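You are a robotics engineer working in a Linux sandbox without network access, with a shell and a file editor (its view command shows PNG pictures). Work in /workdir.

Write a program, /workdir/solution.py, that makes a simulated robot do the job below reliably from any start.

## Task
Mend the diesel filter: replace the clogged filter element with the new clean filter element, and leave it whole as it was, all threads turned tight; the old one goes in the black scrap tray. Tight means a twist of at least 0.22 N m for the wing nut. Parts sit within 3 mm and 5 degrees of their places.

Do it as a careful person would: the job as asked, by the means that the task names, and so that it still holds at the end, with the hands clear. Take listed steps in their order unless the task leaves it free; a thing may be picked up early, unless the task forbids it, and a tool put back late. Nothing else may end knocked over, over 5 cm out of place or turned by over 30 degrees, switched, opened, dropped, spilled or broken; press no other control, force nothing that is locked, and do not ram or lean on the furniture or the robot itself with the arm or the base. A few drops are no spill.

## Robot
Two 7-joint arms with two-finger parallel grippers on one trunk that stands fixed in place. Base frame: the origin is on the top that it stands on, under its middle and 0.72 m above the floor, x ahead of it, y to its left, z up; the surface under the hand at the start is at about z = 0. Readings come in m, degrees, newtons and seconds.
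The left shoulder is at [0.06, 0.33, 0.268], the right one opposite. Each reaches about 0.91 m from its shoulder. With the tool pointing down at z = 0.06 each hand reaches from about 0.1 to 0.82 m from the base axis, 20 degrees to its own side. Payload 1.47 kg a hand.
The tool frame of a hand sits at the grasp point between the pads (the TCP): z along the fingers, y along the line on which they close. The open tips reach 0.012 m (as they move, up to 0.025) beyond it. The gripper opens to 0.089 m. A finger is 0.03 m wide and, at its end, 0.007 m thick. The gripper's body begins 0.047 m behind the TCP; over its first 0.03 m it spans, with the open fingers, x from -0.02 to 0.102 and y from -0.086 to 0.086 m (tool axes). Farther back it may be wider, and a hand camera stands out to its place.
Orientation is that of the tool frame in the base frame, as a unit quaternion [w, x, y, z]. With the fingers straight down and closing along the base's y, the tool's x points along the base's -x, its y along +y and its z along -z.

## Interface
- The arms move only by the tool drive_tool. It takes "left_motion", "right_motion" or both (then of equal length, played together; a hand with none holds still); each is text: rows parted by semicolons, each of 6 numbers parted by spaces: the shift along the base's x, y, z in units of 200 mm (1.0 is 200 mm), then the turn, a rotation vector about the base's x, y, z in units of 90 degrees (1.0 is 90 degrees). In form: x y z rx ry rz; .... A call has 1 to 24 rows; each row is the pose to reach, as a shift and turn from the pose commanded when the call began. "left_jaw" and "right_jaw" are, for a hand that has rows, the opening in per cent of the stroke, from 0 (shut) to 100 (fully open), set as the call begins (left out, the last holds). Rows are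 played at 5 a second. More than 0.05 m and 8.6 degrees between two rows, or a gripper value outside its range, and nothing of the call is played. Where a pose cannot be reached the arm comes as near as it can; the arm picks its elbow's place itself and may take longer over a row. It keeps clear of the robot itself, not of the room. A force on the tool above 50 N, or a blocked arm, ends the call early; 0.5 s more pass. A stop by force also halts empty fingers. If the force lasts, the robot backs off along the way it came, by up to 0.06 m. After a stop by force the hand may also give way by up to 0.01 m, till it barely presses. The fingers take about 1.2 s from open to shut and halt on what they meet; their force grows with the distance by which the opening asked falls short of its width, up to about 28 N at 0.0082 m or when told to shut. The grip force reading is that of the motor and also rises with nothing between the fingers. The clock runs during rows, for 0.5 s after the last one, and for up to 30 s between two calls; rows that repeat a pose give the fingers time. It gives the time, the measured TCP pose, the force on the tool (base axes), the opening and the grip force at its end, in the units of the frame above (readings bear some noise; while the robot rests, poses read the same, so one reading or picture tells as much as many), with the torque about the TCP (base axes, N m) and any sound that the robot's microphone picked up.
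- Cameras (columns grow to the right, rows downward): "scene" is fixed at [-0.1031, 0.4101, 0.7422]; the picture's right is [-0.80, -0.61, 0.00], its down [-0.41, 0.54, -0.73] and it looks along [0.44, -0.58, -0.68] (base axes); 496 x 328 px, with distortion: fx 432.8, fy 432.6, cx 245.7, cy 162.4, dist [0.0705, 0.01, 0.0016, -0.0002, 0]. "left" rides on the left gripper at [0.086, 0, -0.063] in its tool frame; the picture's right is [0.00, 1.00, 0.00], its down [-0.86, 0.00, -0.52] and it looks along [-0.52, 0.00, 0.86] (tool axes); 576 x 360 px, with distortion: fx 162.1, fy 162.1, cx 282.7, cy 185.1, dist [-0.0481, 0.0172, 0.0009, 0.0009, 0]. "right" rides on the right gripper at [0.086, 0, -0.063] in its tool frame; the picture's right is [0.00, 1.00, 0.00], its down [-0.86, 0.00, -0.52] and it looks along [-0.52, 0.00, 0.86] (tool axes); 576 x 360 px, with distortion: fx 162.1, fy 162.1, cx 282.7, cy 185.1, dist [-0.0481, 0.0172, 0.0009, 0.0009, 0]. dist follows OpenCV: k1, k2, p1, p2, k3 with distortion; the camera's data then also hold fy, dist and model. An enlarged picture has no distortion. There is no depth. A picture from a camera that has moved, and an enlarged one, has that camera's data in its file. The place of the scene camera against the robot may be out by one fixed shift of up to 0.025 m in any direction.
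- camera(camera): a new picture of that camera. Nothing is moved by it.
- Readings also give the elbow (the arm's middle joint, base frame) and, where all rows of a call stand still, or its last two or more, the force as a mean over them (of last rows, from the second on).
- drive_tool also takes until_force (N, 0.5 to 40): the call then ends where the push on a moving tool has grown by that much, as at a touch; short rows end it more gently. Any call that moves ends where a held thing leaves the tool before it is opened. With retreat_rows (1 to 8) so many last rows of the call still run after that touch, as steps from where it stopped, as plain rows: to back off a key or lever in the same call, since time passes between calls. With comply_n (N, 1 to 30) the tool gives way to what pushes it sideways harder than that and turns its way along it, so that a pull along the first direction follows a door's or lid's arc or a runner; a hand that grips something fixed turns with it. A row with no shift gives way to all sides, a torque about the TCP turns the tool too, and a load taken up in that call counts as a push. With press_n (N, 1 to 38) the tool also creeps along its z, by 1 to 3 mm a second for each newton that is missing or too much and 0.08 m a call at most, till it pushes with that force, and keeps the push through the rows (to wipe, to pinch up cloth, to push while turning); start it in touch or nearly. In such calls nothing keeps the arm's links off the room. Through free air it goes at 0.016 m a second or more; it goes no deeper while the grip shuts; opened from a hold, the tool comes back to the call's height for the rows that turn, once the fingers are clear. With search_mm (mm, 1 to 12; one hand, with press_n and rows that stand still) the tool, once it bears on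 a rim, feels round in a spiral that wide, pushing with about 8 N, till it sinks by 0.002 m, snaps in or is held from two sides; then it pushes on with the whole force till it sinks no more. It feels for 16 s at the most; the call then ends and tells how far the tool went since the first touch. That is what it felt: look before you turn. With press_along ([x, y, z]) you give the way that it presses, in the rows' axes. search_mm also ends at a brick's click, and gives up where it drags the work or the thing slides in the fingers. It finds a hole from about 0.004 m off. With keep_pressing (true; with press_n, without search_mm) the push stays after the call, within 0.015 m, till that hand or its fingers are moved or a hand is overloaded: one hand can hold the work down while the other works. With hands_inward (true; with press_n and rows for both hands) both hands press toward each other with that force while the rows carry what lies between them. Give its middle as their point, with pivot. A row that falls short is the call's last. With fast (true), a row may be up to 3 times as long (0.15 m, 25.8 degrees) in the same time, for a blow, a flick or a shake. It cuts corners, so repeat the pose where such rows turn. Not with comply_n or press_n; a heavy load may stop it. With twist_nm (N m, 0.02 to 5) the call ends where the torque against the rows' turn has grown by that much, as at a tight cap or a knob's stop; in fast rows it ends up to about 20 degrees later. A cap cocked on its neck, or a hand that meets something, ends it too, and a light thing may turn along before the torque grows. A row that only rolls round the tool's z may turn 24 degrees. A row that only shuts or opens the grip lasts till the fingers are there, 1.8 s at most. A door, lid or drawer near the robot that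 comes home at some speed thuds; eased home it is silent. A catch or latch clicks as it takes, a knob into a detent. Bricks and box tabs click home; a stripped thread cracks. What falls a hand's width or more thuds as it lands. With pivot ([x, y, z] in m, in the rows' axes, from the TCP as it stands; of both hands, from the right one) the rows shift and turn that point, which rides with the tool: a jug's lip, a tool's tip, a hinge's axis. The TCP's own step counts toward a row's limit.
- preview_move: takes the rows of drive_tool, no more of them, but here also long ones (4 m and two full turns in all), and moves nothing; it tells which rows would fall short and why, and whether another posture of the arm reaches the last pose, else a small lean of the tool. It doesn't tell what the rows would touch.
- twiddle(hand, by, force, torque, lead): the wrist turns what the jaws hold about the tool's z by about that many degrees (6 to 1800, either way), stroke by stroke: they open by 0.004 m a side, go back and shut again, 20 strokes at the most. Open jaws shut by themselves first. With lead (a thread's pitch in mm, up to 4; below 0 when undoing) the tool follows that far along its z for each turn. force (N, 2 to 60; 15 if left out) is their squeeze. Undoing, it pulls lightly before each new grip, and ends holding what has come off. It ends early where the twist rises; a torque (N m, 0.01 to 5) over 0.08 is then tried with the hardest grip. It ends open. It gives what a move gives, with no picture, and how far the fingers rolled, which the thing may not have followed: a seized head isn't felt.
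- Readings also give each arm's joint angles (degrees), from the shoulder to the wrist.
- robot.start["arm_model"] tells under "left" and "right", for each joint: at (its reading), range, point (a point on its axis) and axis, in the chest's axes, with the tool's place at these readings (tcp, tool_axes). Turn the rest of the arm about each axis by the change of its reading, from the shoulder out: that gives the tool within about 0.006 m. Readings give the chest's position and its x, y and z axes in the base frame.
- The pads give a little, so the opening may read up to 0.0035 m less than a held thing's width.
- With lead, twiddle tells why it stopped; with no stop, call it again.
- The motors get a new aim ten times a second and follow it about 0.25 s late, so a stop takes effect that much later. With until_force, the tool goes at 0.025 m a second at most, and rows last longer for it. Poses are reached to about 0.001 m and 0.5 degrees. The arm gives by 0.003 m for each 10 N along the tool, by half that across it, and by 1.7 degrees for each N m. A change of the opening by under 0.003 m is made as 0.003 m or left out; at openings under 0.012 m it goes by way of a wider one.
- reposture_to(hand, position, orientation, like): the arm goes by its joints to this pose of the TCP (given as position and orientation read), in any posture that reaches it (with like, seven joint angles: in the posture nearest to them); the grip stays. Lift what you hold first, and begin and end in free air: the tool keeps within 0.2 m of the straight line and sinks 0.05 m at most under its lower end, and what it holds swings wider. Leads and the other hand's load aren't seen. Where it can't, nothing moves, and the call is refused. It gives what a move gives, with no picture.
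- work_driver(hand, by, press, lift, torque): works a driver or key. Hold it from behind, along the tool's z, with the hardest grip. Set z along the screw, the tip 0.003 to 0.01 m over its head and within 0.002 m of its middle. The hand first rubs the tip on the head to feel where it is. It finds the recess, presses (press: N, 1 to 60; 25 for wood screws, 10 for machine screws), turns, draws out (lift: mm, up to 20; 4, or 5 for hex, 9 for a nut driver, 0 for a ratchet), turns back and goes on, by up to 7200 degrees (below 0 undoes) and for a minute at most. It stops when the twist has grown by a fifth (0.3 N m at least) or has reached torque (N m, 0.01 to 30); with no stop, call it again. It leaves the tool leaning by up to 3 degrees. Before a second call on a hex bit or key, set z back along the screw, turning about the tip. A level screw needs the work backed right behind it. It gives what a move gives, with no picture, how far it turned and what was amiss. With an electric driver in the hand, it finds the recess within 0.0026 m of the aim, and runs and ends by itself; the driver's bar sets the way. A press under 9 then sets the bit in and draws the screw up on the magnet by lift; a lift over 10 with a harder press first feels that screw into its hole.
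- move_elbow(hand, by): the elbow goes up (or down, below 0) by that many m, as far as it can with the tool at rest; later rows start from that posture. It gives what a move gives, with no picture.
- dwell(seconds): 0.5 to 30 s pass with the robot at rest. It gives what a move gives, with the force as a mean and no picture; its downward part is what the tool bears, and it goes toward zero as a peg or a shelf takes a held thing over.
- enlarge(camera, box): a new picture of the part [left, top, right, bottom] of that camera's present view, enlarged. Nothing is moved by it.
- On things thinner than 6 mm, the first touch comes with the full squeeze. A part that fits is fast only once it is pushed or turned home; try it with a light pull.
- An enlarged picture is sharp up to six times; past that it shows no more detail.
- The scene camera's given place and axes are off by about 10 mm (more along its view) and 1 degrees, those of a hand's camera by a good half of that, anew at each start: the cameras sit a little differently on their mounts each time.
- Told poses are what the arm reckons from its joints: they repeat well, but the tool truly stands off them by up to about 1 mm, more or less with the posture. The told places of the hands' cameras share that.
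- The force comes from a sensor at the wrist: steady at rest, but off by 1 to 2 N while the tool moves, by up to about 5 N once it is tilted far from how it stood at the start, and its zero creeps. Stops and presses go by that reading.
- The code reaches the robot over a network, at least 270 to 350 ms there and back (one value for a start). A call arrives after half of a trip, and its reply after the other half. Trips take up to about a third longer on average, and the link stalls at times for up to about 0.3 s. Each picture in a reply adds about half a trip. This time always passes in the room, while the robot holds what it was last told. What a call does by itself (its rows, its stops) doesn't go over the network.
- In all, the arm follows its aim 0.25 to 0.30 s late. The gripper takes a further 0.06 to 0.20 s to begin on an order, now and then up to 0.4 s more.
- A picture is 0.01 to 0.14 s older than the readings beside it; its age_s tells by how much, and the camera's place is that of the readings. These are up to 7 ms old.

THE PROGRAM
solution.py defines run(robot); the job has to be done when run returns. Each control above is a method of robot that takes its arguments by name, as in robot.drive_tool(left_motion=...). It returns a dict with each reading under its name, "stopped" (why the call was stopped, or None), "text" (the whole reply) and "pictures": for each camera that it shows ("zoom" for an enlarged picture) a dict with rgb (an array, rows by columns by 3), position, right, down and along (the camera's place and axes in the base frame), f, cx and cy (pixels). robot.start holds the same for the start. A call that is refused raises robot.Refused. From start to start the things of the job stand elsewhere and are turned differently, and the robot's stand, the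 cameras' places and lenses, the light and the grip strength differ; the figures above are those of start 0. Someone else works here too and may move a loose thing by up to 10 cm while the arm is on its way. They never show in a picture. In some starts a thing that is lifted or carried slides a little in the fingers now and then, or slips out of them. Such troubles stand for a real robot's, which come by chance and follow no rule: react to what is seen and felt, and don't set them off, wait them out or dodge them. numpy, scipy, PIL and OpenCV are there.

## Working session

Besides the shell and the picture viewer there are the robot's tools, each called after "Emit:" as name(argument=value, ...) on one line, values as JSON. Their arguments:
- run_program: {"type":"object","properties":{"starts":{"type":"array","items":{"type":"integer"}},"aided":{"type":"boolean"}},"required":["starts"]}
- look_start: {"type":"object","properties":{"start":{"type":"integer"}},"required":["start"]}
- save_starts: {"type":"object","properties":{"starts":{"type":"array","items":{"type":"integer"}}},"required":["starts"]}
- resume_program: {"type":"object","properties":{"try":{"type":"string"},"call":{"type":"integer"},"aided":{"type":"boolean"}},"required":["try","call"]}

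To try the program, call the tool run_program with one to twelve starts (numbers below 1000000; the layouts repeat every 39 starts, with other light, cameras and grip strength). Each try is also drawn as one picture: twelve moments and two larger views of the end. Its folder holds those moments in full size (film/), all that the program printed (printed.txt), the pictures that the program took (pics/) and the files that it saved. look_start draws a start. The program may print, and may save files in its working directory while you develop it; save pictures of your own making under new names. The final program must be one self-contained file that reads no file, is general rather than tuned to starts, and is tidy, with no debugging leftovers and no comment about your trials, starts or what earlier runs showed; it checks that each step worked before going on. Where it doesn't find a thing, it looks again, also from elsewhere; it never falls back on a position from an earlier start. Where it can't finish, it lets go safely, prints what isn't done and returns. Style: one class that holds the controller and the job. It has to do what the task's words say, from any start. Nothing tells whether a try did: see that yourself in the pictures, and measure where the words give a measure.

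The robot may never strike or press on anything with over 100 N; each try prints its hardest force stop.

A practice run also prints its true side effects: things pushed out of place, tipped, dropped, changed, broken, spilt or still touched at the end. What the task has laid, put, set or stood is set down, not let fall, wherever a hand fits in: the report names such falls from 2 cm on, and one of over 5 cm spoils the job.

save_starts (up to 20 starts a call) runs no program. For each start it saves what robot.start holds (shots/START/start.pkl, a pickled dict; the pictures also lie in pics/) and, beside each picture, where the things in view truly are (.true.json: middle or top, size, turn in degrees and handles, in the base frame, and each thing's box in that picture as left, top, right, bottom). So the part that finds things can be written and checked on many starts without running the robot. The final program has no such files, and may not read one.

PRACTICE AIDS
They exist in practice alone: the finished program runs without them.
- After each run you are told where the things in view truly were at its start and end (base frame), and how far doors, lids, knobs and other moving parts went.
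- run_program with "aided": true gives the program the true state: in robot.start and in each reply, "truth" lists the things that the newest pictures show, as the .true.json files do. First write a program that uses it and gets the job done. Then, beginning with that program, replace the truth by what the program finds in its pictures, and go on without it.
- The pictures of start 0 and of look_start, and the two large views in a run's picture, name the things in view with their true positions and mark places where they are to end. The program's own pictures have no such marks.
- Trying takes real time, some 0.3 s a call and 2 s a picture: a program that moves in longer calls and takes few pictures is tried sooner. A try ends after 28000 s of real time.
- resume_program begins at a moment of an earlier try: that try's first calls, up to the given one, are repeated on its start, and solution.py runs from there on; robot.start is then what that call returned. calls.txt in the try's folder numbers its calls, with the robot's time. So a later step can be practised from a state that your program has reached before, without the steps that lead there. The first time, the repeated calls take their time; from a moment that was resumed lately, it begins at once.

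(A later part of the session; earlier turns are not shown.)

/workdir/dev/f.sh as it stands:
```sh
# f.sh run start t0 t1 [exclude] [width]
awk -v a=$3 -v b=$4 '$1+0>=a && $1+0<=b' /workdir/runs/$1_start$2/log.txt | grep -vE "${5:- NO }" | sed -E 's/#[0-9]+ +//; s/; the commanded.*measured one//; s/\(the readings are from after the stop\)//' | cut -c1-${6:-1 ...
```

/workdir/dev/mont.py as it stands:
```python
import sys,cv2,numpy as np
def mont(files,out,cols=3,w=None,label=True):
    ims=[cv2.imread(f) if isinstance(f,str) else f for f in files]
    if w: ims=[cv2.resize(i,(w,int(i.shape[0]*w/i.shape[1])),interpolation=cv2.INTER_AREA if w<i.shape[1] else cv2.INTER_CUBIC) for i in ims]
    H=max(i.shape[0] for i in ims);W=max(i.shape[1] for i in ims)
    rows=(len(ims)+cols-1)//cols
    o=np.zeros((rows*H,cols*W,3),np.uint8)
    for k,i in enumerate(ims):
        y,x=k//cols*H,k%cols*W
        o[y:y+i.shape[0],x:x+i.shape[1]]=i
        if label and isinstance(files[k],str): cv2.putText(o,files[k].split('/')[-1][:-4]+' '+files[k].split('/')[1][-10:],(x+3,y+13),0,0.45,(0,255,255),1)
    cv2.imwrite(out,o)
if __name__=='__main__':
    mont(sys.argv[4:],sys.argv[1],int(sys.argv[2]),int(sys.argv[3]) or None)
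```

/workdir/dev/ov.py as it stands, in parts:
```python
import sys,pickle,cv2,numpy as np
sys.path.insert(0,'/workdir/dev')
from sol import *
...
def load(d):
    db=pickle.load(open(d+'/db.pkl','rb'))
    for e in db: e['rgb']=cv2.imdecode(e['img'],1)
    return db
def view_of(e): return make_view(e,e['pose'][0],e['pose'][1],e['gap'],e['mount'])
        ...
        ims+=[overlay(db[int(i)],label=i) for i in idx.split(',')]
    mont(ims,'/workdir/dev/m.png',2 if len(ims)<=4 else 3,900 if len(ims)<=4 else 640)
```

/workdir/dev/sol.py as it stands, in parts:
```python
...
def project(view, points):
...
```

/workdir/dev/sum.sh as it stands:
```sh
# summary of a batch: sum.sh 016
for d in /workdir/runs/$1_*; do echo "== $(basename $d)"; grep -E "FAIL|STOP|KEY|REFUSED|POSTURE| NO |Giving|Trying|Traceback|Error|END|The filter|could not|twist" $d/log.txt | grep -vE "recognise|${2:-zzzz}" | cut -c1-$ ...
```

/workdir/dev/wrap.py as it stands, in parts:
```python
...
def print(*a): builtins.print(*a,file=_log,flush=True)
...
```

Emit:
run_program(starts=[39,42,43,44,45,46,47,49,57,61,63,72], aided=true)

```text
start 39: the program ran to its end; ended at 952 s after 496 calls; force stops 0; side effects: none; picture: runs/027_start39/film.png
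truly, at the start (base frame, m): filter bowl middle [0.197, 0.002, 0.076], turned -107.0 degrees; clean filter element middle [0.344, 0.205, 0.038], turned 158.0 degrees; filter lid middle [0.197, 0.002, 0.091], turned -107.0 degrees; wing nut middle [0.197, 0.002, 0.147], turned -107.0 degrees; scrap top [0.273, -0.27, 0.004], turned -109.0 degrees; black scrap tray middle [0.273, -0.27, 0.02], turned -109.0 degrees; leaflet middle [0.632, -0.092, 0.133], turned -88.0 degrees
truly, at the end (base frame, m): filter bowl middle [0.197, 0.003, 0.076], turned -107.0 degrees; clean filter element middle [0.196, 0.003, 0.06], turned -129.0 degrees; filter lid middle [0.197, 0.003, 0.091], turned -67.0 degrees; wing nut middle [0.197, 0.003, 0.147], turned -43.0 degrees; clogged filter element middle [0.288, -0.272, 0.042], turned -161.0 degrees; scrap top [0.273, -0.27, 0.004], turned -109.0 degrees; black scrap tray middle [0.273, -0.27, 0.02], turned -109.0 degrees

start 42: the program ran to its end; ended at 1690 s after 761 calls; force stops 0; side effects: none; picture: runs/027_start42/film.png
truly, at the start (base frame, m): filter bowl middle [0.196, -0.031, 0.076], turned -140.0 degrees; clean filter element middle [0.286, 0.177, 0.038], turned -66.0 degrees; filter lid middle [0.196, -0.031, 0.091], turned -140.0 degrees; wing nut middle [0.196, -0.031, 0.147], turned -140.0 degrees; scrap top [0.249, -0.294, 0.004], turned -85.0 degrees; black scrap tray middle [0.249, -0.294, 0.02], turned -85.0 degrees; leaflet middle [0.623, -0.004, 0.133], turned -75.0 degrees
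truly, at the end (base frame, m): filter bowl middle [0.195, -0.031, 0.076], turned -140.0 degrees; clean filter element middle [0.195, -0.031, 0.06], turned -26.0 degrees; filter lid middle [0.196, -0.032, 0.091], turned -129.0 degrees; wing nut middle [0.528, -0.043, 0.013], turned -91.0 degrees; clogged filter element middle [0.267, -0.275, 0.042], turned 164.0 degrees; scrap top [0.249, -0.294, 0.004], turned -85.0 degrees

start 43: the program ran to its end; ended at 908 s after 473 calls; force stops 0; side effects: none; picture: runs/027_start43/film.png
truly, at the start (base frame, m): filter bowl middle [0.162, 0.014, 0.076], turned -106.0 degrees; clean filter element middle [0.347, 0.088, 0.038], turned -55.0 degrees; filter lid middle [0.162, 0.014, 0.091], turned -106.0 degrees; wing nut middle [0.162, 0.014, 0.147], turned -106.0 degrees; scrap top [0.369, -0.241, 0.004], turned -99.0 degrees; black scrap tray middle [0.369, -0.241, 0.02], turned -99.0 degrees; leaflet middle [0.63, 0.038, 0.133], turned -106.0 degrees
truly, at the end (base frame, m): filter bowl middle [0.162, 0.014, 0.076], turned -106.0 degrees; clean filter element middle [0.161, 0.014, 0.06], turned 19.0 degrees; filter lid middle [0.162, 0.015, 0.091], turned -69.0 degrees; wing nut middle [0.162, 0.014, 0.147], turned -38.0 degrees; clogged filter element middle [0.375, -0.247, 0.042], turned -150.0 degrees; scrap top [0.369, -0.241, 0.004], turned -99.0 degrees

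start 44: the program ran to its end; ended at 954 s after 499 calls; force stops 0; side effects: none; picture: runs/027_start44/film.png
truly, at the start (base frame, m): filter bowl middle [0.196, -0.139, 0.076], turned -92.0 degrees; clean filter element middle [0.215, 0.031, 0.038], turned -29.0 degrees; filter lid middle [0.196, -0.139, 0.091], turned -92.0 degrees; wing nut middle [0.196, -0.139, 0.147], turned -92.0 degrees; scrap top [0.319, -0.341, 0.004], turned -60.0 degrees; leaflet middle [0.586, -0.134, 0.133], turned -75.0 degrees; black scrap tray middle [0.319, -0.341, 0.02], turned -60.0 degrees
truly, at the end (base frame, m): filter bowl middle [0.196, -0.139, 0.076], turned -92.0 degrees; clean filter element middle [0.196, -0.139, 0.06], turned 53.0 degrees; filter lid middle [0.197, -0.138, 0.091], turned 15.0 degrees; wing nut middle [0.196, -0.139, 0.147], turned -53.0 degrees; clogged filter element middle [0.318, -0.341, 0.042], turned -142.0 degrees; scrap top [0.319, -0.341, 0.004], turned -60.0 degrees; black scrap tray middle [0.319, -0.341, 0.02], turned -60.0 degrees

start 45: the program ran to its end; ended at 1007 s after 526 calls; force stops 0; side effects: none; picture: runs/027_start45/film.png
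truly, at the start (base frame, m): filter bowl middle [0.241, -0.246, 0.076], turned -132.0 degrees; clean filter element middle [0.176, -0.02, 0.038], turned -93.0 degrees; filter lid middle [0.241, -0.246, 0.091], turned -132.0 degrees; wing nut middle [0.241, -0.246, 0.147], turned -132.0 degrees; scrap top [0.266, -0.462, 0.004], turned -88.0 degrees; black scrap tray middle [0.266, -0.462, 0.02], turned -88.0 degrees; leaflet middle [0.559, -0.102, 0.133], turned -108.0 degrees
truly, at the end (base frame, m): filter bowl middle [0.241, -0.246, 0.076], turned -133.0 degrees; clean filter element middle [0.241, -0.246, 0.06], turned -57.0 degrees; filter lid middle [0.241, -0.246, 0.091], turned -107.0 degrees; wing nut middle [0.241, -0.246, 0.147], turned -97.0 degrees; clogged filter element middle [0.274, -0.458, 0.042], turned 177.0 degrees; scrap top [0.266, -0.462, 0.004], turned -88.0 degrees; black scrap tray middle [0.266, -0.462, 0.02], turned -88.0 degrees; leaflet middle [0.559, -0.102, 0.133], turned -108.0 degrees

start 46: the program ran to its end; ended at 964 s after 496 calls; force stops 0; side effects: none; picture: runs/027_start46/film.png
truly, at the start (base frame, m): filter bowl middle [0.236, -0.167, 0.076], turned -5.0 degrees; clean filter element middle [0.196, 0.006, 0.038], turned 75.0 degrees; filter lid middle [0.236, -0.167, 0.091], turned -5.0 degrees; wing nut middle [0.236, -0.167, 0.147], turned -5.0 degrees; scrap top [0.325, -0.495, 0.004], turned -119.0 degrees; black scrap tray middle [0.325, -0.495, 0.02], turned -119.0 degrees; leaflet middle [0.583, -0.311, 0.133], turned -106.0 degrees
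truly, at the end (base frame, m): filter bowl middle [0.236, -0.167, 0.076], turned -5.0 degrees; clean filter element middle [0.236, -0.166, 0.06], turned 70.0 degrees; filter lid middle [0.236, -0.166, 0.091], turned -5.0 degrees; wing nut middle [0.236, -0.167, 0.147], turned 113.0 degrees; clogged filter element middle [0.324, -0.498, 0.042], turned -75.0 degrees; scrap top [0.325, -0.495, 0.004], turned -119.0 degrees; leaflet middle [0.583, -0.311, 0.133], turned -106.0 degrees

start 47: the program ran to its end; ended at 1162 s after 616 calls; force stops 0; side effects: none; picture: runs/027_start47/film.png
truly, at the start (base frame, m): filter bowl middle [0.195, 0.075, 0.076], turned -64.0 degrees; clean filter element middle [0.37, 0.116, 0.038], turned 147.0 degrees; filter lid middle [0.195, 0.075, 0.091], turned -64.0 degrees; wing nut middle [0.195, 0.075, 0.147], turned -64.0 degrees; scrap top [0.222, -0.18, 0.004], turned -60.0 degrees; leaflet middle [0.588, 0.024, 0.133], turned -109.0 degrees; black scrap tray middle [0.222, -0.18, 0.02], turned -60.0 degrees
truly, at the end (base frame, m): filter bowl middle [0.195, 0.075, 0.076], turned -64.0 degrees; clean filter element middle [0.195, 0.076, 0.06], turned -96.0 degrees; filter lid middle [0.195, 0.075, 0.091], turned 12.0 degrees; wing nut middle [0.195, 0.075, 0.147], turned -47.0 degrees; clogged filter element middle [0.243, -0.17, 0.042], turned -81.0 degrees; scrap top [0.222, -0.18, 0.004], turned -60.0 degrees; black scrap tray middle [0.222, -0.18, 0.02], turned -60.0 degrees

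start 49: the program ran to its end; ended at 1040 s after 548 calls; force stops 0; side effects: none; picture: runs/027_start49/film.png
truly, at the start (base frame, m): filter bowl middle [0.178, -0.041, 0.076], turned -82.0 degrees; clean filter element middle [0.267, 0.15, 0.038], turned -166.0 degrees; filter lid middle [0.178, -0.041, 0.091], turned -82.0 degrees; wing nut middle [0.178, -0.041, 0.147], turned -82.0 degrees; scrap top [0.23, -0.233, 0.004], turned -80.0 degrees; leaflet middle [0.551, -0.128, 0.133], turned -93.0 degrees; black scrap tray middle [0.23, -0.233, 0.02], turned -80.0 degrees
truly, at the end (base frame, m): filter bowl middle [0.175, -0.043, 0.076], turned -82.0 degrees; clean filter element middle [0.176, -0.044, 0.06], turned -68.0 degrees; filter lid middle [0.175, -0.043, 0.091], turned -67.0 degrees; wing nut middle [0.175, -0.043, 0.147], turned -54.0 degrees; clogged filter element middle [0.239, -0.214, 0.042], turned -122.0 degrees; scrap top [0.23, -0.233, 0.004], turned -80.0 degrees; black scrap tray middle [0.23, -0.233, 0.02], turned -80.0 degrees

start 57: the program ran to its end; ended at 1026 s after 523 calls; force stops 0; side effects: none; picture: runs/027_start57/film.png
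truly, at the start (base frame, m): filter bowl middle [0.203, 0.105, 0.076], turned -126.0 degrees; clean filter element middle [0.224, 0.304, 0.038], turned -35.0 degrees; filter lid middle [0.203, 0.105, 0.091], turned -126.0 degrees; wing nut middle [0.203, 0.105, 0.147], turned -126.0 degrees; scrap top [0.174, -0.114, 0.004], turned -97.0 degrees; leaflet middle [0.523, -0.076, 0.133], turned -108.0 degrees; black scrap tray middle [0.174, -0.114, 0.02], turned -97.0 degrees
truly, at the end (base frame, m): filter bowl middle [0.203, 0.105, 0.076], turned -126.0 degrees; clean filter element middle [0.202, 0.105, 0.06], turned 154.0 degrees; filter lid middle [0.203, 0.105, 0.091], turned -97.0 degrees; wing nut middle [0.203, 0.105, 0.147], turned -49.0 degrees; clogged filter element middle [0.196, -0.099, 0.042], turned -135.0 degrees; scrap top [0.174, -0.114, 0.004], turned -97.0 degrees; black scrap tray middle [0.174, -0.114, 0.02], turned -97.0 degrees; leaflet middle [0.523, -0.076, 0.133], turned -108.0 degrees

start 61: the program ran to its end; ended at 1027 s after 515 calls; force stops 0; side effects: none; picture: runs/027_start61/film.png
truly, at the start (base frame, m): filter bowl middle [0.162, -0.008, 0.076], turned -84.0 degrees; clean filter element middle [0.138, 0.195, 0.038], turned 124.0 degrees; filter lid middle [0.162, -0.008, 0.091], turned -84.0 degrees; wing nut middle [0.162, -0.008, 0.147], turned -84.0 degrees; scrap top [0.198, -0.22, 0.004], turned -74.0 degrees; leaflet middle [0.52, -0.039, 0.133], turned -111.0 degrees; black scrap tray middle [0.198, -0.22, 0.02], turned -74.0 degrees
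truly, at the end (base frame, m): filter bowl middle [0.162, -0.008, 0.076], turned -84.0 degrees; clean filter element middle [0.163, -0.009, 0.06], turned 91.0 degrees; filter lid middle [0.162, -0.008, 0.091], turned -46.0 degrees; wing nut middle [0.162, -0.008, 0.147], turned -44.0 degrees; clogged filter element middle [0.212, -0.197, 0.042], turned -89.0 degrees; scrap top [0.198, -0.22, 0.004], turned -74.0 degrees; black scrap tray middle [0.198, -0.22, 0.02], turned -74.0 degrees; leaflet middle [0.52, -0.039, 0.133], turned -111.0 degrees

start 63: the program ran to its end; ended at 1089 s after 559 calls; force stops 0; side effects: none; picture: runs/027_start63/film.png
truly, at the start (base frame, m): filter bowl middle [0.219, 0.043, 0.076], turned -167.0 degrees; clean filter element middle [0.219, 0.327, 0.038], turned -176.0 degrees; filter lid middle [0.219, 0.043, 0.091], turned -167.0 degrees; wing nut middle [0.219, 0.043, 0.147], turned -167.0 degrees; scrap top [0.164, -0.153, 0.004], turned -112.0 degrees; leaflet middle [0.496, 0.11, 0.133], turned -72.0 degrees; black scrap tray middle [0.164, -0.153, 0.02], turned -112.0 degrees
truly, at the end (base frame, m): filter bowl middle [0.219, 0.043, 0.076], turned -168.0 degrees; clean filter element middle [0.22, 0.043, 0.06], turned -159.0 degrees; brass clamp cup middle [0.22, 0.042, 0.105], turned 129.0 degrees; filter lid middle [0.22, 0.043, 0.091], turned 130.0 degrees; wing nut middle [0.219, 0.043, 0.147], turned -53.0 degrees; clogged filter element middle [0.174, -0.139, 0.042], turned 179.0 degrees; scrap top [0.164, -0.153, 0.004], turned -112.0 degrees; leaflet middle [0.496, 0.11, 0.133], turned -72.0 degrees; black scrap tray middle [0.164, -0.153, 0.02], turned -112.0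 degrees

start 72: the program ran to its end; ended at 1187 s after 606 calls; force stops 0; side effects: none; picture: runs/027_start72/film.png
truly, at the start (base frame, m): filter bowl middle [0.187, 0.046, 0.076], turned -85.0 degrees; clean filter element middle [0.202, 0.232, 0.038], turned 149.0 degrees; filter lid middle [0.187, 0.046, 0.091], turned -85.0 degrees; wing nut middle [0.187, 0.046, 0.147], turned -85.0 degrees; scrap top [0.196, -0.168, 0.004], turned -50.0 degrees; leaflet middle [0.51, -0.089, 0.133], turned -84.0 degrees; black scrap tray middle [0.196, -0.168, 0.02], turned -50.0 degrees
truly, at the end (base frame, m): filter bowl middle [0.187, 0.045, 0.076], turned -85.0 degrees; clean filter element middle [0.186, 0.046, 0.06], turned -151.0 degrees; brass clamp cup middle [0.187, 0.046, 0.105], turned -96.0 degrees; filter lid middle [0.187, 0.045, 0.091], turned 54.0 degrees; wing nut middle [0.187, 0.045, 0.147], turned -49.0 degrees; clogged filter element middle [0.199, -0.136, 0.042], turned -91.0 degrees; scrap top [0.196, -0.168, 0.004], turned -50.0 degrees; black scrap tray middle [0.196, -0.168, 0.02], turned -50.0 degrees; leaflet middle [0.51, -0.116, 0.133], turned -84.0 degrees
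```

```bash
cd /workdir; sh dev/sum.sh 027 "twist| NO " 220
```

```text
== 027_start39
The filter has its clean element and is tight; the clogged element is in the scrap tray.
END real 1473 cpu 44 elbow-wall 0.171 right set_in_tray 220 elbow-dev 0.088 right calibrate_camera 27
== 027_start42
 610 #321   KEY heard thud
 610 #321   STOP stopped in row 8 (right hand): the held thing left the tool; the commanded pose is now the measured one
 610 #321   FAIL slip_on_stud the part has slipped from the fingers p=[390.2 29.8 266.7] yaw=-122 roll=-10 tilt=0 F=[ 0.3 -0.1 -0.1] Tz=0.00 gap=0.0 j3=-8
Trying again: the part has slipped from the fingers.
 789 #393    FAIL pick_up the wing nut is not where it was p=[182.0 53.0 89.7] yaw=-70 roll=-38 tilt=-33 F=[ 0.2  0.2 -0.2] Tz=-0.03 gap=70.0 j3=4
Trying again: the wing nut is not where it was.
 955 #462    FAIL pick_up the wing nut is not where it was p=[204.2 52.7 89.9] yaw=-110 roll=-1 tilt=-33 F=[0.1 0.4 0.1] Tz=-0.01 gap=70.0 j3=20
Trying again: the wing nut is not where it was.
1135 #533    FAIL pick_up the wing nut is not where it was p=[193.6 54.1 89.9] yaw=-90 roll=-19 tilt=-33 F=[ 0.   0.6 -0.2] Tz=0.00 gap=70.0 j3=26
Trying again: the wing nut is not where it was.
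1303 #601    FAIL pick_up the wing nut is not where it was p=[171.3 46.3 83.1] yaw=-50 roll=-57 tilt=-33 F=[ 0.4  0.6 -0.1] Tz=-0.07 gap=70.0 j3=11
Trying again: the wing nut is not where it was.
1487 #678    FAIL pick_up the open fingers have met something p=[196.4 33.8 67.9] yaw=-240 roll=129 tilt=33 F=[-0.2  0.8  1. ] Tz=-0.05 gap=70.0 j3=32
Trying again: the open fingers have met something.
1501 #684    FAIL pick_up the wing nut is not where it was p=[199.0 49.2 89.6] yaw=-80 roll=-30 tilt=-33 F=[0.3 0.8 0.1] Tz=-0.04 gap=70.0 j3=15
Trying again: the wing nut is not where it was.
1683 #758    FAIL pick_up the open fingers have met something p=[201.8 25.7 52.8] yaw=-260 roll=148 tilt=33 F=[-0.7  1.2 -0.5] Tz=-0.07 gap=70.0 j3=30
Giving up: the open fingers have met something. Not done: put on the wing nut, tighten the wing nut.
END real 2188 cpu 723 elbow-wall 0.163 right set_in_tray 223 elbow-dev 0.101 right put_on 423
== 027_start43
The filter has its clean element and is tight; the clogged element is in the scrap tray.
END real 1317 cpu 40 elbow-wall 0.2 right slip_on_stud 296 elbow-dev 0.145 right set_down 204
== 027_start44
The filter has its clean element and is tight; the clogged element is in the scrap tray.
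END real 1389 cpu 46 elbow-wall 0.202 right calibrate_camera 50 elbow-dev 0.141 right calibrate_camera 50
== 027_start45
The filter has its clean element and is tight; the clogged element is in the scrap tray.
END real 1475 cpu 51 elbow-wall 0.304 right slip_on_stud 257 elbow-dev 0.189 right slip_on_stud 257
== 027_start46
The filter has its clean element and is tight; the clogged element is in the scrap tray.
END real 1385 cpu 50 elbow-wall 0.332 right calibrate_camera 57 elbow-dev 0.168 right unscrew_nut 85
== 027_start47
 466 #254   STOP stopped in row 5 (left hand): the held thing left the tool; the commanded pose is now the measured one
 466 #254   FAIL lift_from_stud the part has slipped from the fingers p=[195.4 74.0 200.6] yaw=-240 roll=-2 tilt=0 F=[0.2 0.2 0.1] Tz=0.00 gap=29.9 j3=2
Trying again: the part has slipped from the fingers.
 599 #321    FAIL pick_up the fingers have missed their hold p=[309.8 -349.5 30.2] yaw=-181 roll=-3 tilt=-0 F=[ 0.   0.1 -0.2] Tz=-0.02 gap=0.0 j3=-23
Trying again: the fingers have missed their hold.
 610 #327    FAIL pick_up the clamp cup is not where it was p=[309.8 -349.6 85.6] yaw=-251 roll=66 tilt=-0 F=[ 0.2 -0.2  0.2] Tz=-0.02 gap=49.0 j3=-1
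Trying again: the clamp cup is not where it was.
 652 #347    STOP stopped in row 4 (right hand): the held thing left the tool; the commanded pose is now the measured one
 652 #347    FAIL set_down the part has slipped from the fingers p=[220.2 -334.6 183.1] yaw=-220 roll=38 tilt=-20 F=[-0.2 -1.4 -0.2] Tz=-0.09 gap=0.0 j3=-0
Trying again: the part has slipped from the fingers.
The filter has its clean element and is tight; the clogged element is in the scrap tray.
END real 1588 cpu 55 elbow-wall 0.161 right back_off 324 elbow-dev 0.099 left calibrate_camera 240
== 027_start49
 540 #290    FAIL pick_up the fingers have missed their hold p=[350.4 -89.8 30.6] yaw=-130 roll=-10 tilt=0 F=[-0.1  0.   0.5] Tz=0.01 gap=0.0 j3=8
Trying again: the fingers have missed their hold.
 550 #295    FAIL pick_up the clamp cup is not where it was p=[351.1 -90.6 84.7] yaw=-60 roll=-81 tilt=0 F=[-0.1 -0.1  0.5] Tz=0.02 gap=48.9 j3=0
Trying again: the clamp cup is not where it was.
The filter has its clean element and is tight; the clogged element is in the scrap tray.
END real 1478 cpu 54 elbow-wall 0.161 right set_in_tray 243 elbow-dev 0.087 right slip_on_stud 316
== 027_start57
The filter has its clean element and is tight; the clogged element is in the scrap tray.
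END real 1517 cpu 45 elbow-wall 0.13 right set_down 222 elbow-dev 0.093 right set_in_tray 218
== 027_start61
The filter has its clean element and is tight; the clogged element is in the scrap tray.
END real 1492 cpu 46 elbow-wall 0.191 right set_in_tray 215 elbow-dev 0.197 right pick_up 276
== 027_start63
 494 #247    FAIL pick_up the clean element is not where it was p=[248.2 351.6 89.9] yaw=-150 roll=-23 tilt=-33 F=[0.  0.2 0.5] Tz=0.04 gap=77.6 j3=-10
Trying again: the clean element is not where it was.
The filter has its clean element and is tight; the clogged element is in the scrap tray.
END real 1539 cpu 46 elbow-wall 0.205 right use 293 elbow-dev 0.105 left pick_up 244
== 027_start72
 548 #286   KEY heard thud
 548 #286   STOP stopped in row 5 (left hand): the held thing left the tool; the commanded pose is now the measured one
 548 #286   FAIL slip_on_stud the part has slipped from the fingers p=[394.1 122.6 390.2] yaw=-160 roll=-52 tilt=0 F=[-0.2 -0.5 -0.2] Tz=-0.02 gap=22.4 j3=15
Trying again: the part has slipped from the fingers.
The filter has its clean element and is tight; the clogged element is in the scrap tray.
END real 1640 cpu 57 elbow-wall 0.192 right slip_on_stud 389 elbow-dev 0.262 left pick_up 337
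```

```bash
cd /workdir && sh dev/f.sh 027 42 590 1700 " NO |recognise|elbow" 170 | head -120
```

```text
 590 fit[60] filter ok s=0.62 c=0.52 [195.8 -31.1 0.0] y40 t0 err=[0.8 -0.1 -0.0] tilt=0
 590 fit[60] lid ok s=0.59 c=0.95 [195.8 -31.1 45.9] y40 t0 err=[-0.2 -0.1 -0.6] tilt=0
 590 put_on nut
 590 choose nut {'right': (35, 0), 'left': (35, 7)}
 590 use right
 590 fetch nut
 590 pick_up nut
 590 hold fitting [390.0 30.1 26.5] roll -10 tilt 0 release 0 merit 35.0
 596 fit[61] nut ok s=0.61 c=0.55 [390.4 30.3 0.0] y57 t0 err=[0.4 0.3 -0.5] tilt=0
 603 feel 3 to z 26.5 free p=[390.3 30.4 26.3] yaw=-122 roll=-10 tilt=0 F=[ 0.4  0.  -0.1] Tz=0.00 gap=42.3 j3=-9
 605 shut p=[390.3 30.4 26.5] yaw=-122 roll=-10 tilt=0 F=[ 0.4 -0.1  0. ] Tz=0.00 gap=18.0 j3=-9
 605 fit[62] nut ok s=0.61 c=0.51 [390.4 29.7 -0.0] y58 t0 err=[-0.6 -0.3 -0.5] tilt=1
 605 load [-0.7 0.4 26.5]
 608 slip_on_stud
 610 KEY heard thud
 610 STOP stopped in row 8 (right hand): the held thing left the tool
 610 FAIL slip_on_stud the part has slipped from the fingers p=[390.2 29.8 266.7] yaw=-122 roll=-10 tilt=0 F=[ 0.3 -0.1 -0.1] Tz=0.00 gap=0.0 j3=-8
 610 back_off
 613 put_on nut
 624 fit[68] nut ok s=0.39 c=1.02 [-17.0 -331.1 9.0] y-152 t90 err=[-550.5 -278.0 -4.0] tilt=61
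 656 fit[80] nut ok s=0.38 c=0.39 [495.8 195.8 9.0] y17 t90 err=[-28.9 227.8 -4.0] tilt=61
 656 fit[85] nut ok s=0.42 c=0.52 [200.4 12.8 16.0] y-144 t90 err=[-334.3 65.2 3.0] tilt=61
 752 choose nut {'right': (35, 0), 'left': (35, 7)}
 752 use right
 752 fetch nut
 752 pick_up nut
 752 hold moving [191.9 24.8 43.9] roll -40 tilt -33 release -33 merit -7.9
 789 FAIL pick_up the wing nut is not where it was p=[182.0 53.0 89.7] yaw=-70 roll=-38 tilt=-33 F=[ 0.2  0.2 -0.2] Tz=-0.03 gap=70.0 j3=4
 789 back_off
 796 put_on nut
 806 fit[126] nut ok s=0.37 c=0.58 [166.7 -62.3 16.0] y-16 t90 err=[-364.5 -30.4 3.0] tilt=61
 806 fit[127] nut ok s=0.37 c=0.36 [122.7 -15.0 16.0] y154 t90 err=[-400.1 38.3 3.0] tilt=61
 835 fit[134] nut ok s=0.40 c=0.50 [199.9 11.7 9.0] y-138 t90 err=[-335.8 63.3 -4.0] tilt=61
 835 fit[136] nut ok s=0.38 c=1.02 [119.7 -349.6 9.0] y-114 t90 err=[-418.9 -301.9 -4.0] tilt=61
 835 fit[140] nut ok s=0.43 c=0.50 [201.4 12.7 16.0] y-144 t90 err=[-333.4 65.0 3.0] tilt=61
 866 fit[143] nut ok s=0.37 c=0.90 [27.8 -528.9 9.0] y-151 t90 err=[-505.7 -475.8 -4.0] tilt=61
 866 fit[149] nut ok s=0.35 c=0.37 [139.7 -27.5 16.0] y-51 t90 err=[-397.2 8.3 3.0] tilt=61
 926 fit[165] nut ok s=0.36 c=0.92 [643.4 -201.8 9.0] y13 t90 err=[117.9 -170.1 -4.0] tilt=61
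 926 fit[166] nut ok s=0.37 c=0.99 [672.2 -31.3 9.0] y-151 t90 err=[138.6 21.7 -4.0] tilt=61
 926 choose nut {'right': (26, 0), 'left': (35, 7)}
 926 use right
 926 fetch nut
 926 pick_up nut
 926 hold moving [193.0 24.6 43.9] roll -1 tilt -33 release -33 merit -15.6
 955 FAIL pick_up the wing nut is not where it was p=[204.2 52.7 89.9] yaw=-110 roll=-1 tilt=-33 F=[0.1 0.4 0.1] Tz=-0.01 gap=70.0 j3=20
 955 back_off
 962 put_on nut
 971 fit[180] nut ok s=0.38 c=0.58 [167.3 -62.2 16.0] y-17 t90 err=[-364.0 -30.2 3.0] tilt=61
1002 fit[188] nut ok s=0.42 c=0.51 [201.8 12.3 16.0] y-144 t90 err=[-333.0 64.5 3.0] tilt=61
1002 fit[189] nut ok s=0.39 c=0.38 [498.1 195.4 9.0] y17 t90 err=[-26.6 227.4 -4.0] tilt=61
1002 fit[194] nut ok s=0.38 c=0.52 [201.8 11.8 16.0] y-137 t90 err=[-334.0 63.2 3.0] tilt=61
1035 fit[203] nut ok s=0.35 c=0.37 [141.0 -28.7 16.0] y-51 t90 err=[-396.0 7.1 3.0] tilt=61
1099 choose nut {'right': (26, 0), 'left': (35, 7)}
1099 use right
1099 fetch nut
1099 pick_up nut
1099 hold moving [193.2 24.1 43.9] roll -21 tilt -33 release -33 merit -17.7
1135 FAIL pick_up the wing nut is not where it was p=[193.6 54.1 89.9] yaw=-90 roll=-19 tilt=-33 F=[ 0.   0.6 -0.2] Tz=0.00 gap=70.0 j3=26
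1135 back_off
1142 put_on nut
1151 fit[233] nut ok s=0.38 c=1.02 [-16.0 -329.5 9.0] y-152 t90 err=[-549.4 -276.4 -4.0] tilt=61
1151 fit[237] nut ok s=0.38 c=0.58 [168.1 -62.7 16.0] y-18 t90 err=[-363.4 -30.7 3.0] tilt=61
1181 fit[247] nut ok s=0.41 c=0.51 [198.9 12.1 9.0] y-143 t90 err=[-335.9 64.4 -4.0] tilt=61
1181 fit[251] nut ok s=0.37 c=0.52 [201.3 13.1 16.0] y-138 t90 err=[-334.4 64.7 3.0] tilt=61
1268 fit[276] nut ok s=0.37 c=0.97 [671.0 -32.0 9.0] y-153 t90 err=[137.7 21.2 -4.0] tilt=61
1268 fit[280] nut ok s=0.36 c=0.77 [203.0 7.7 16.0] y147 t90 err=[-318.7 60.3 3.0] tilt=61
1268 choose nut {'right': (26, 0), 'left': (35, 7)}
1268 use right
1268 fetch nut
1268 pick_up nut
1268 hold moving [190.2 23.9 36.9] roll -60 tilt -33 release -33 merit -21.1
1303 FAIL pick_up the wing nut is not where it was p=[171.3 46.3 83.1] yaw=-50 roll=-57 tilt=-33 F=[ 0.4  0.6 -0.1] Tz=-0.07 gap=70.0 j3=11
1303 back_off
1310 put_on nut
1321 fit[288] nut ok s=0.39 c=1.02 [-21.3 -333.5 9.0] y-152 t90 err=[-554.7 -280.4 -4.0] tilt=61
1321 fit[289] nut ok s=0.37 c=1.04 [91.9 -317.5 14.1] y112 t123 err=[-427.1 -270.9 -5.2] tilt=61
1321 fit[290] nut ok s=0.39 c=0.58 [167.3 -63.2 16.0] y-17 t90 err=[-364.0 -31.2 3.0] tilt=61
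1353 fit[304] nut ok s=0.41 c=0.51 [201.9 12.8 16.0] y-144 t90 err=[-333.0 65.0 3.0] tilt=61
1384 fit[307] nut ok s=0.35 c=0.90 [26.2 -530.0 9.0] y-151 t90 err=[-507.4 -476.9 -4.0] tilt=61
1384 fit[313] nut ok s=0.35 c=0.36 [141.0 -28.4 16.0] y-52 t90 err=[-396.1 7.6 3.0] tilt=61
1445 fit[333] nut ok s=0.38 c=0.93 [671.0 -32.0 9.0] y-148 t90 err=[136.9 20.7 -4.0] tilt=61
1445 choose nut {'right': (25, 0), 'left': (35, 7)}
1445 use right
1445 fetch nut
1445 pick_up nut
1445 hold moving [193.2 24.6 43.9] roll 129 tilt 33 release 33 merit -20.9
1482 fit[338] nut ok s=0.37 c=0.36 [213.2 8.0 16.0] y-142 t90 err=[-321.9 60.0 3.0] tilt=61
1487 feel 3 to z 43.9 TOUCH p=[196.4 33.8 67.9] yaw=-240 roll=129 tilt=33 F=[-0.2  0.8  1. ] Tz=-0.05 gap=70.0 j3=32
1487 FAIL pick_up the open fingers have met something p=[196.4 33.8 67.9] yaw=-240 roll=129 tilt=33 F=[-0.2  0.8  1. ] Tz=-0.05 gap=70.0 j3=32
1487 back_off
1492 put_on nut
1492 choose nut {'right': (25, 0), 'left': (35, 7)}
1492 use right
1492 fetch nut
1492 pick_up nut
1492 hold moving [204.3 19.6 43.9] roll -32 tilt -33 release -33 merit -18.4
1501 FAIL pick_up the wing nut is not where it was p=[199.0 49.2 89.6] yaw=-80 roll=-30 tilt=-33 F=[0.3 0.8 0.1] Tz=-0.04 gap=70.0 j3=15
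1501 back_off
1508 put_on nut
1517 fit[344] nut ok s=0.38 c=1.03 [-15.4 -330.0 9.0] y-152 t90 err=[-548.9 -276.9 -4.0] tilt=61
1517 fit[349] nut ok s=0.35 c=0.36 [122.7 -15.4 16.0] y151 t90 err=[-399.8 37.7 3.0] tilt=61
1547 fit[356] nut ok s=0.37 c=0.48 [200.8 12.7 9.0] y-141 t90 err=[-334.5 64.6 -4.0] tilt=61
1547 fit[362] nut ok s=0.42 c=0.51 [201.2 12.7 16.0] y-144 t90 err=[-333.5 65.0 3.0] tilt=61
1579 fit[365] nut ok s=0.36 c=0.93 [21.0 -527.6 9.0] y-153 t90 err=[-512.3 -474.4 -4.0] tilt=61
1639 choose nut {'right': (22, 0), 'left': (35, 7)}
1639 use right
1639 fetch nut
1639 pick_up nut
1639 hold moving [192.7 24.6 43.9] roll 149 tilt 33 release 33 merit -20.9
1676 fit[394] nut ok s=0.39 c=0.37 [212.4 7.9 16.0] y-142 t90 err=[-322.7 60.0 3.0] tilt=61
1683 feel 3 to z 43.9 TOUCH p=[201.8 25.7 52.8] yaw=-260 roll=148 tilt=33 F=[-0.7  1.2 -0.5] Tz=-0.07 gap=70.0 j3=30
1683 FAIL pick_up the open fingers have met something p=[201.8 25.7 52.8] yaw=-260 roll=148 tilt=33 F=[-0.7  1.2 -0.5] Tz=-0.07 gap=70.0 j3=30
1683 leave
1683 back_off
```

View /workdir/runs/027_start42/film.png

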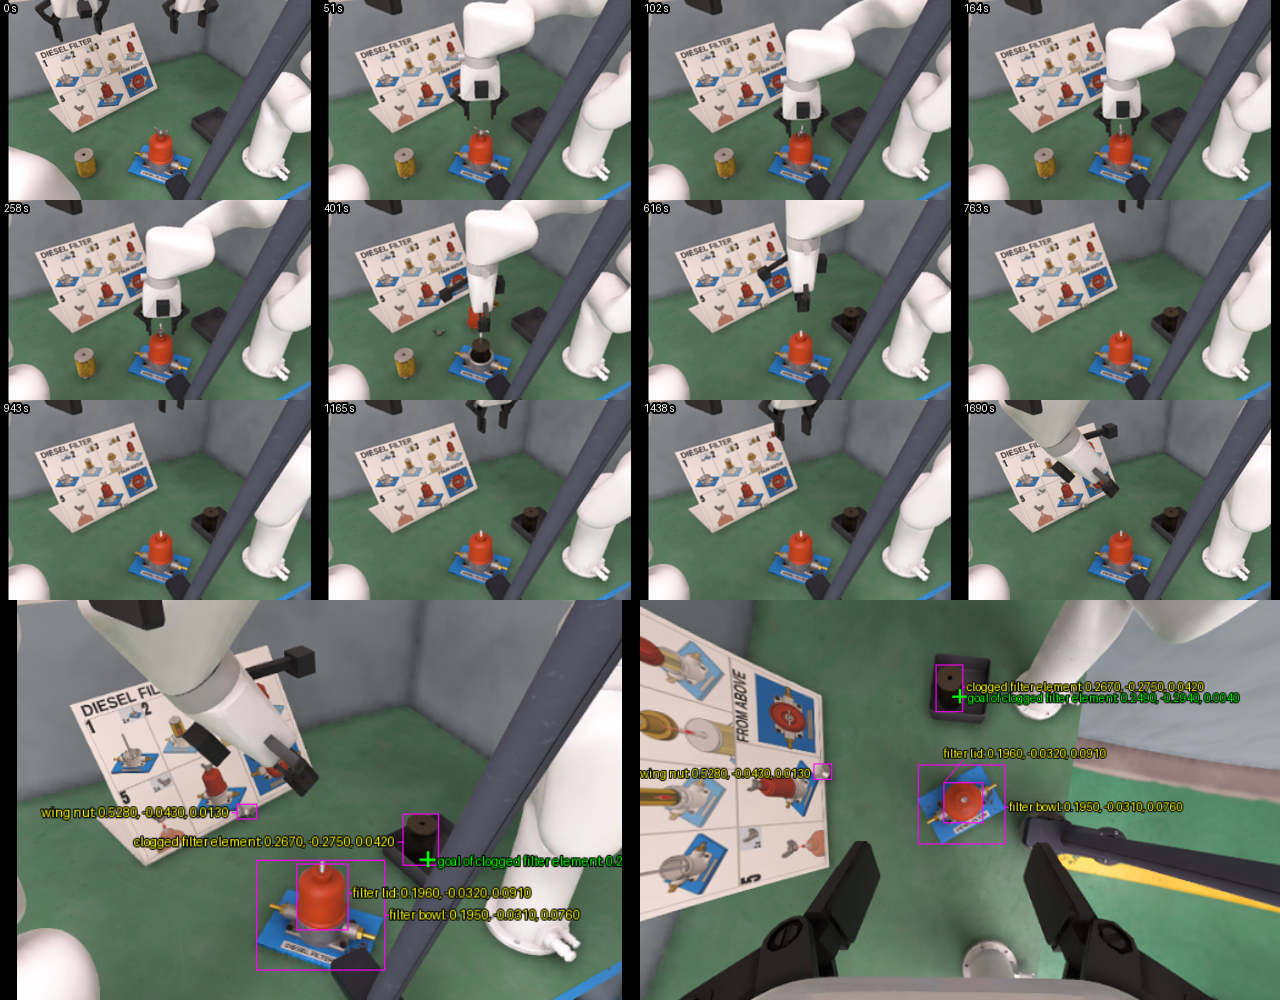

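```bash
cd /workdir && sh dev/f.sh 027 42 612 752 "elbow" 170 | awk '{ if (match($0,/err=\[[^]]*\]/)) { s=substr($0,RSTART+5,RLENGTH-6); split(s,a," "); if (a[1]*a[1]+a[2]*a[2]<1600) print } }' | head -30; ls runs/027_start42; ls runs/027_start42/pics | head -5; ls runs/027_start42/film
```

```text
calls.txt
db.pkl
film
film.png
log.txt
pics
printed.txt
solution.py
state.pkl
000_left.json
000_left.png
000_right.json
000_right.png
000_scene.json
00_0s.png
01_51s.png
02_102s.png
03_164s.png
04_258s.png
05_401s.png
06_616s.png
07_763s.png
08_943s.png
09_1165s.png
10_1438s.png
11_1690s.png
```

```bash
cd /workdir && cat > /tmp/a.py <<'EOF'
import sys; sys.path.insert(0,'/workdir/dev')
from ov import *
db=load('/workdir/runs/027_start42')
P=np.array([0.528,-0.043,0.013])
ims=[]
for i,e in enumerate(db):
    if 612<e['t']<760:
        v=view_of(e); p=project(v,P)
        if (p>0).all() and (p<v.size).all():
            print(i,e['t'],e['tag'],p,e['f'],len(e['fits']))
            im=e['rgb'][...,::-1].copy(); 
            x,y=p.round().astype(int)
            k=4 if e['f']<200 else 1
            c=cv2.getRectSubPix(im,(576//k,360//k),(float(x),float(y))); c=cv2.resize(c,(576,360),interpolation=cv2.INTER_CUBIC)
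            cv2.putText(c,str(i),(5,20),0,0.7,(0,0,255),2); ims.append(c)
mont(ims[:9],'/workdir/dev/m.png',3,576)
EOF
python3 /tmp/a.py; ls runs/027_start42/pics | wc -l
```

```text
64 624.5 put_on [246.66208046   7.92300967] 162.1 0
86 689.0 put_on [158.85585919  33.81634126] 162.1 0
106 751.6 put_on [219.31995812  85.09329152] 162.1 0
796
```

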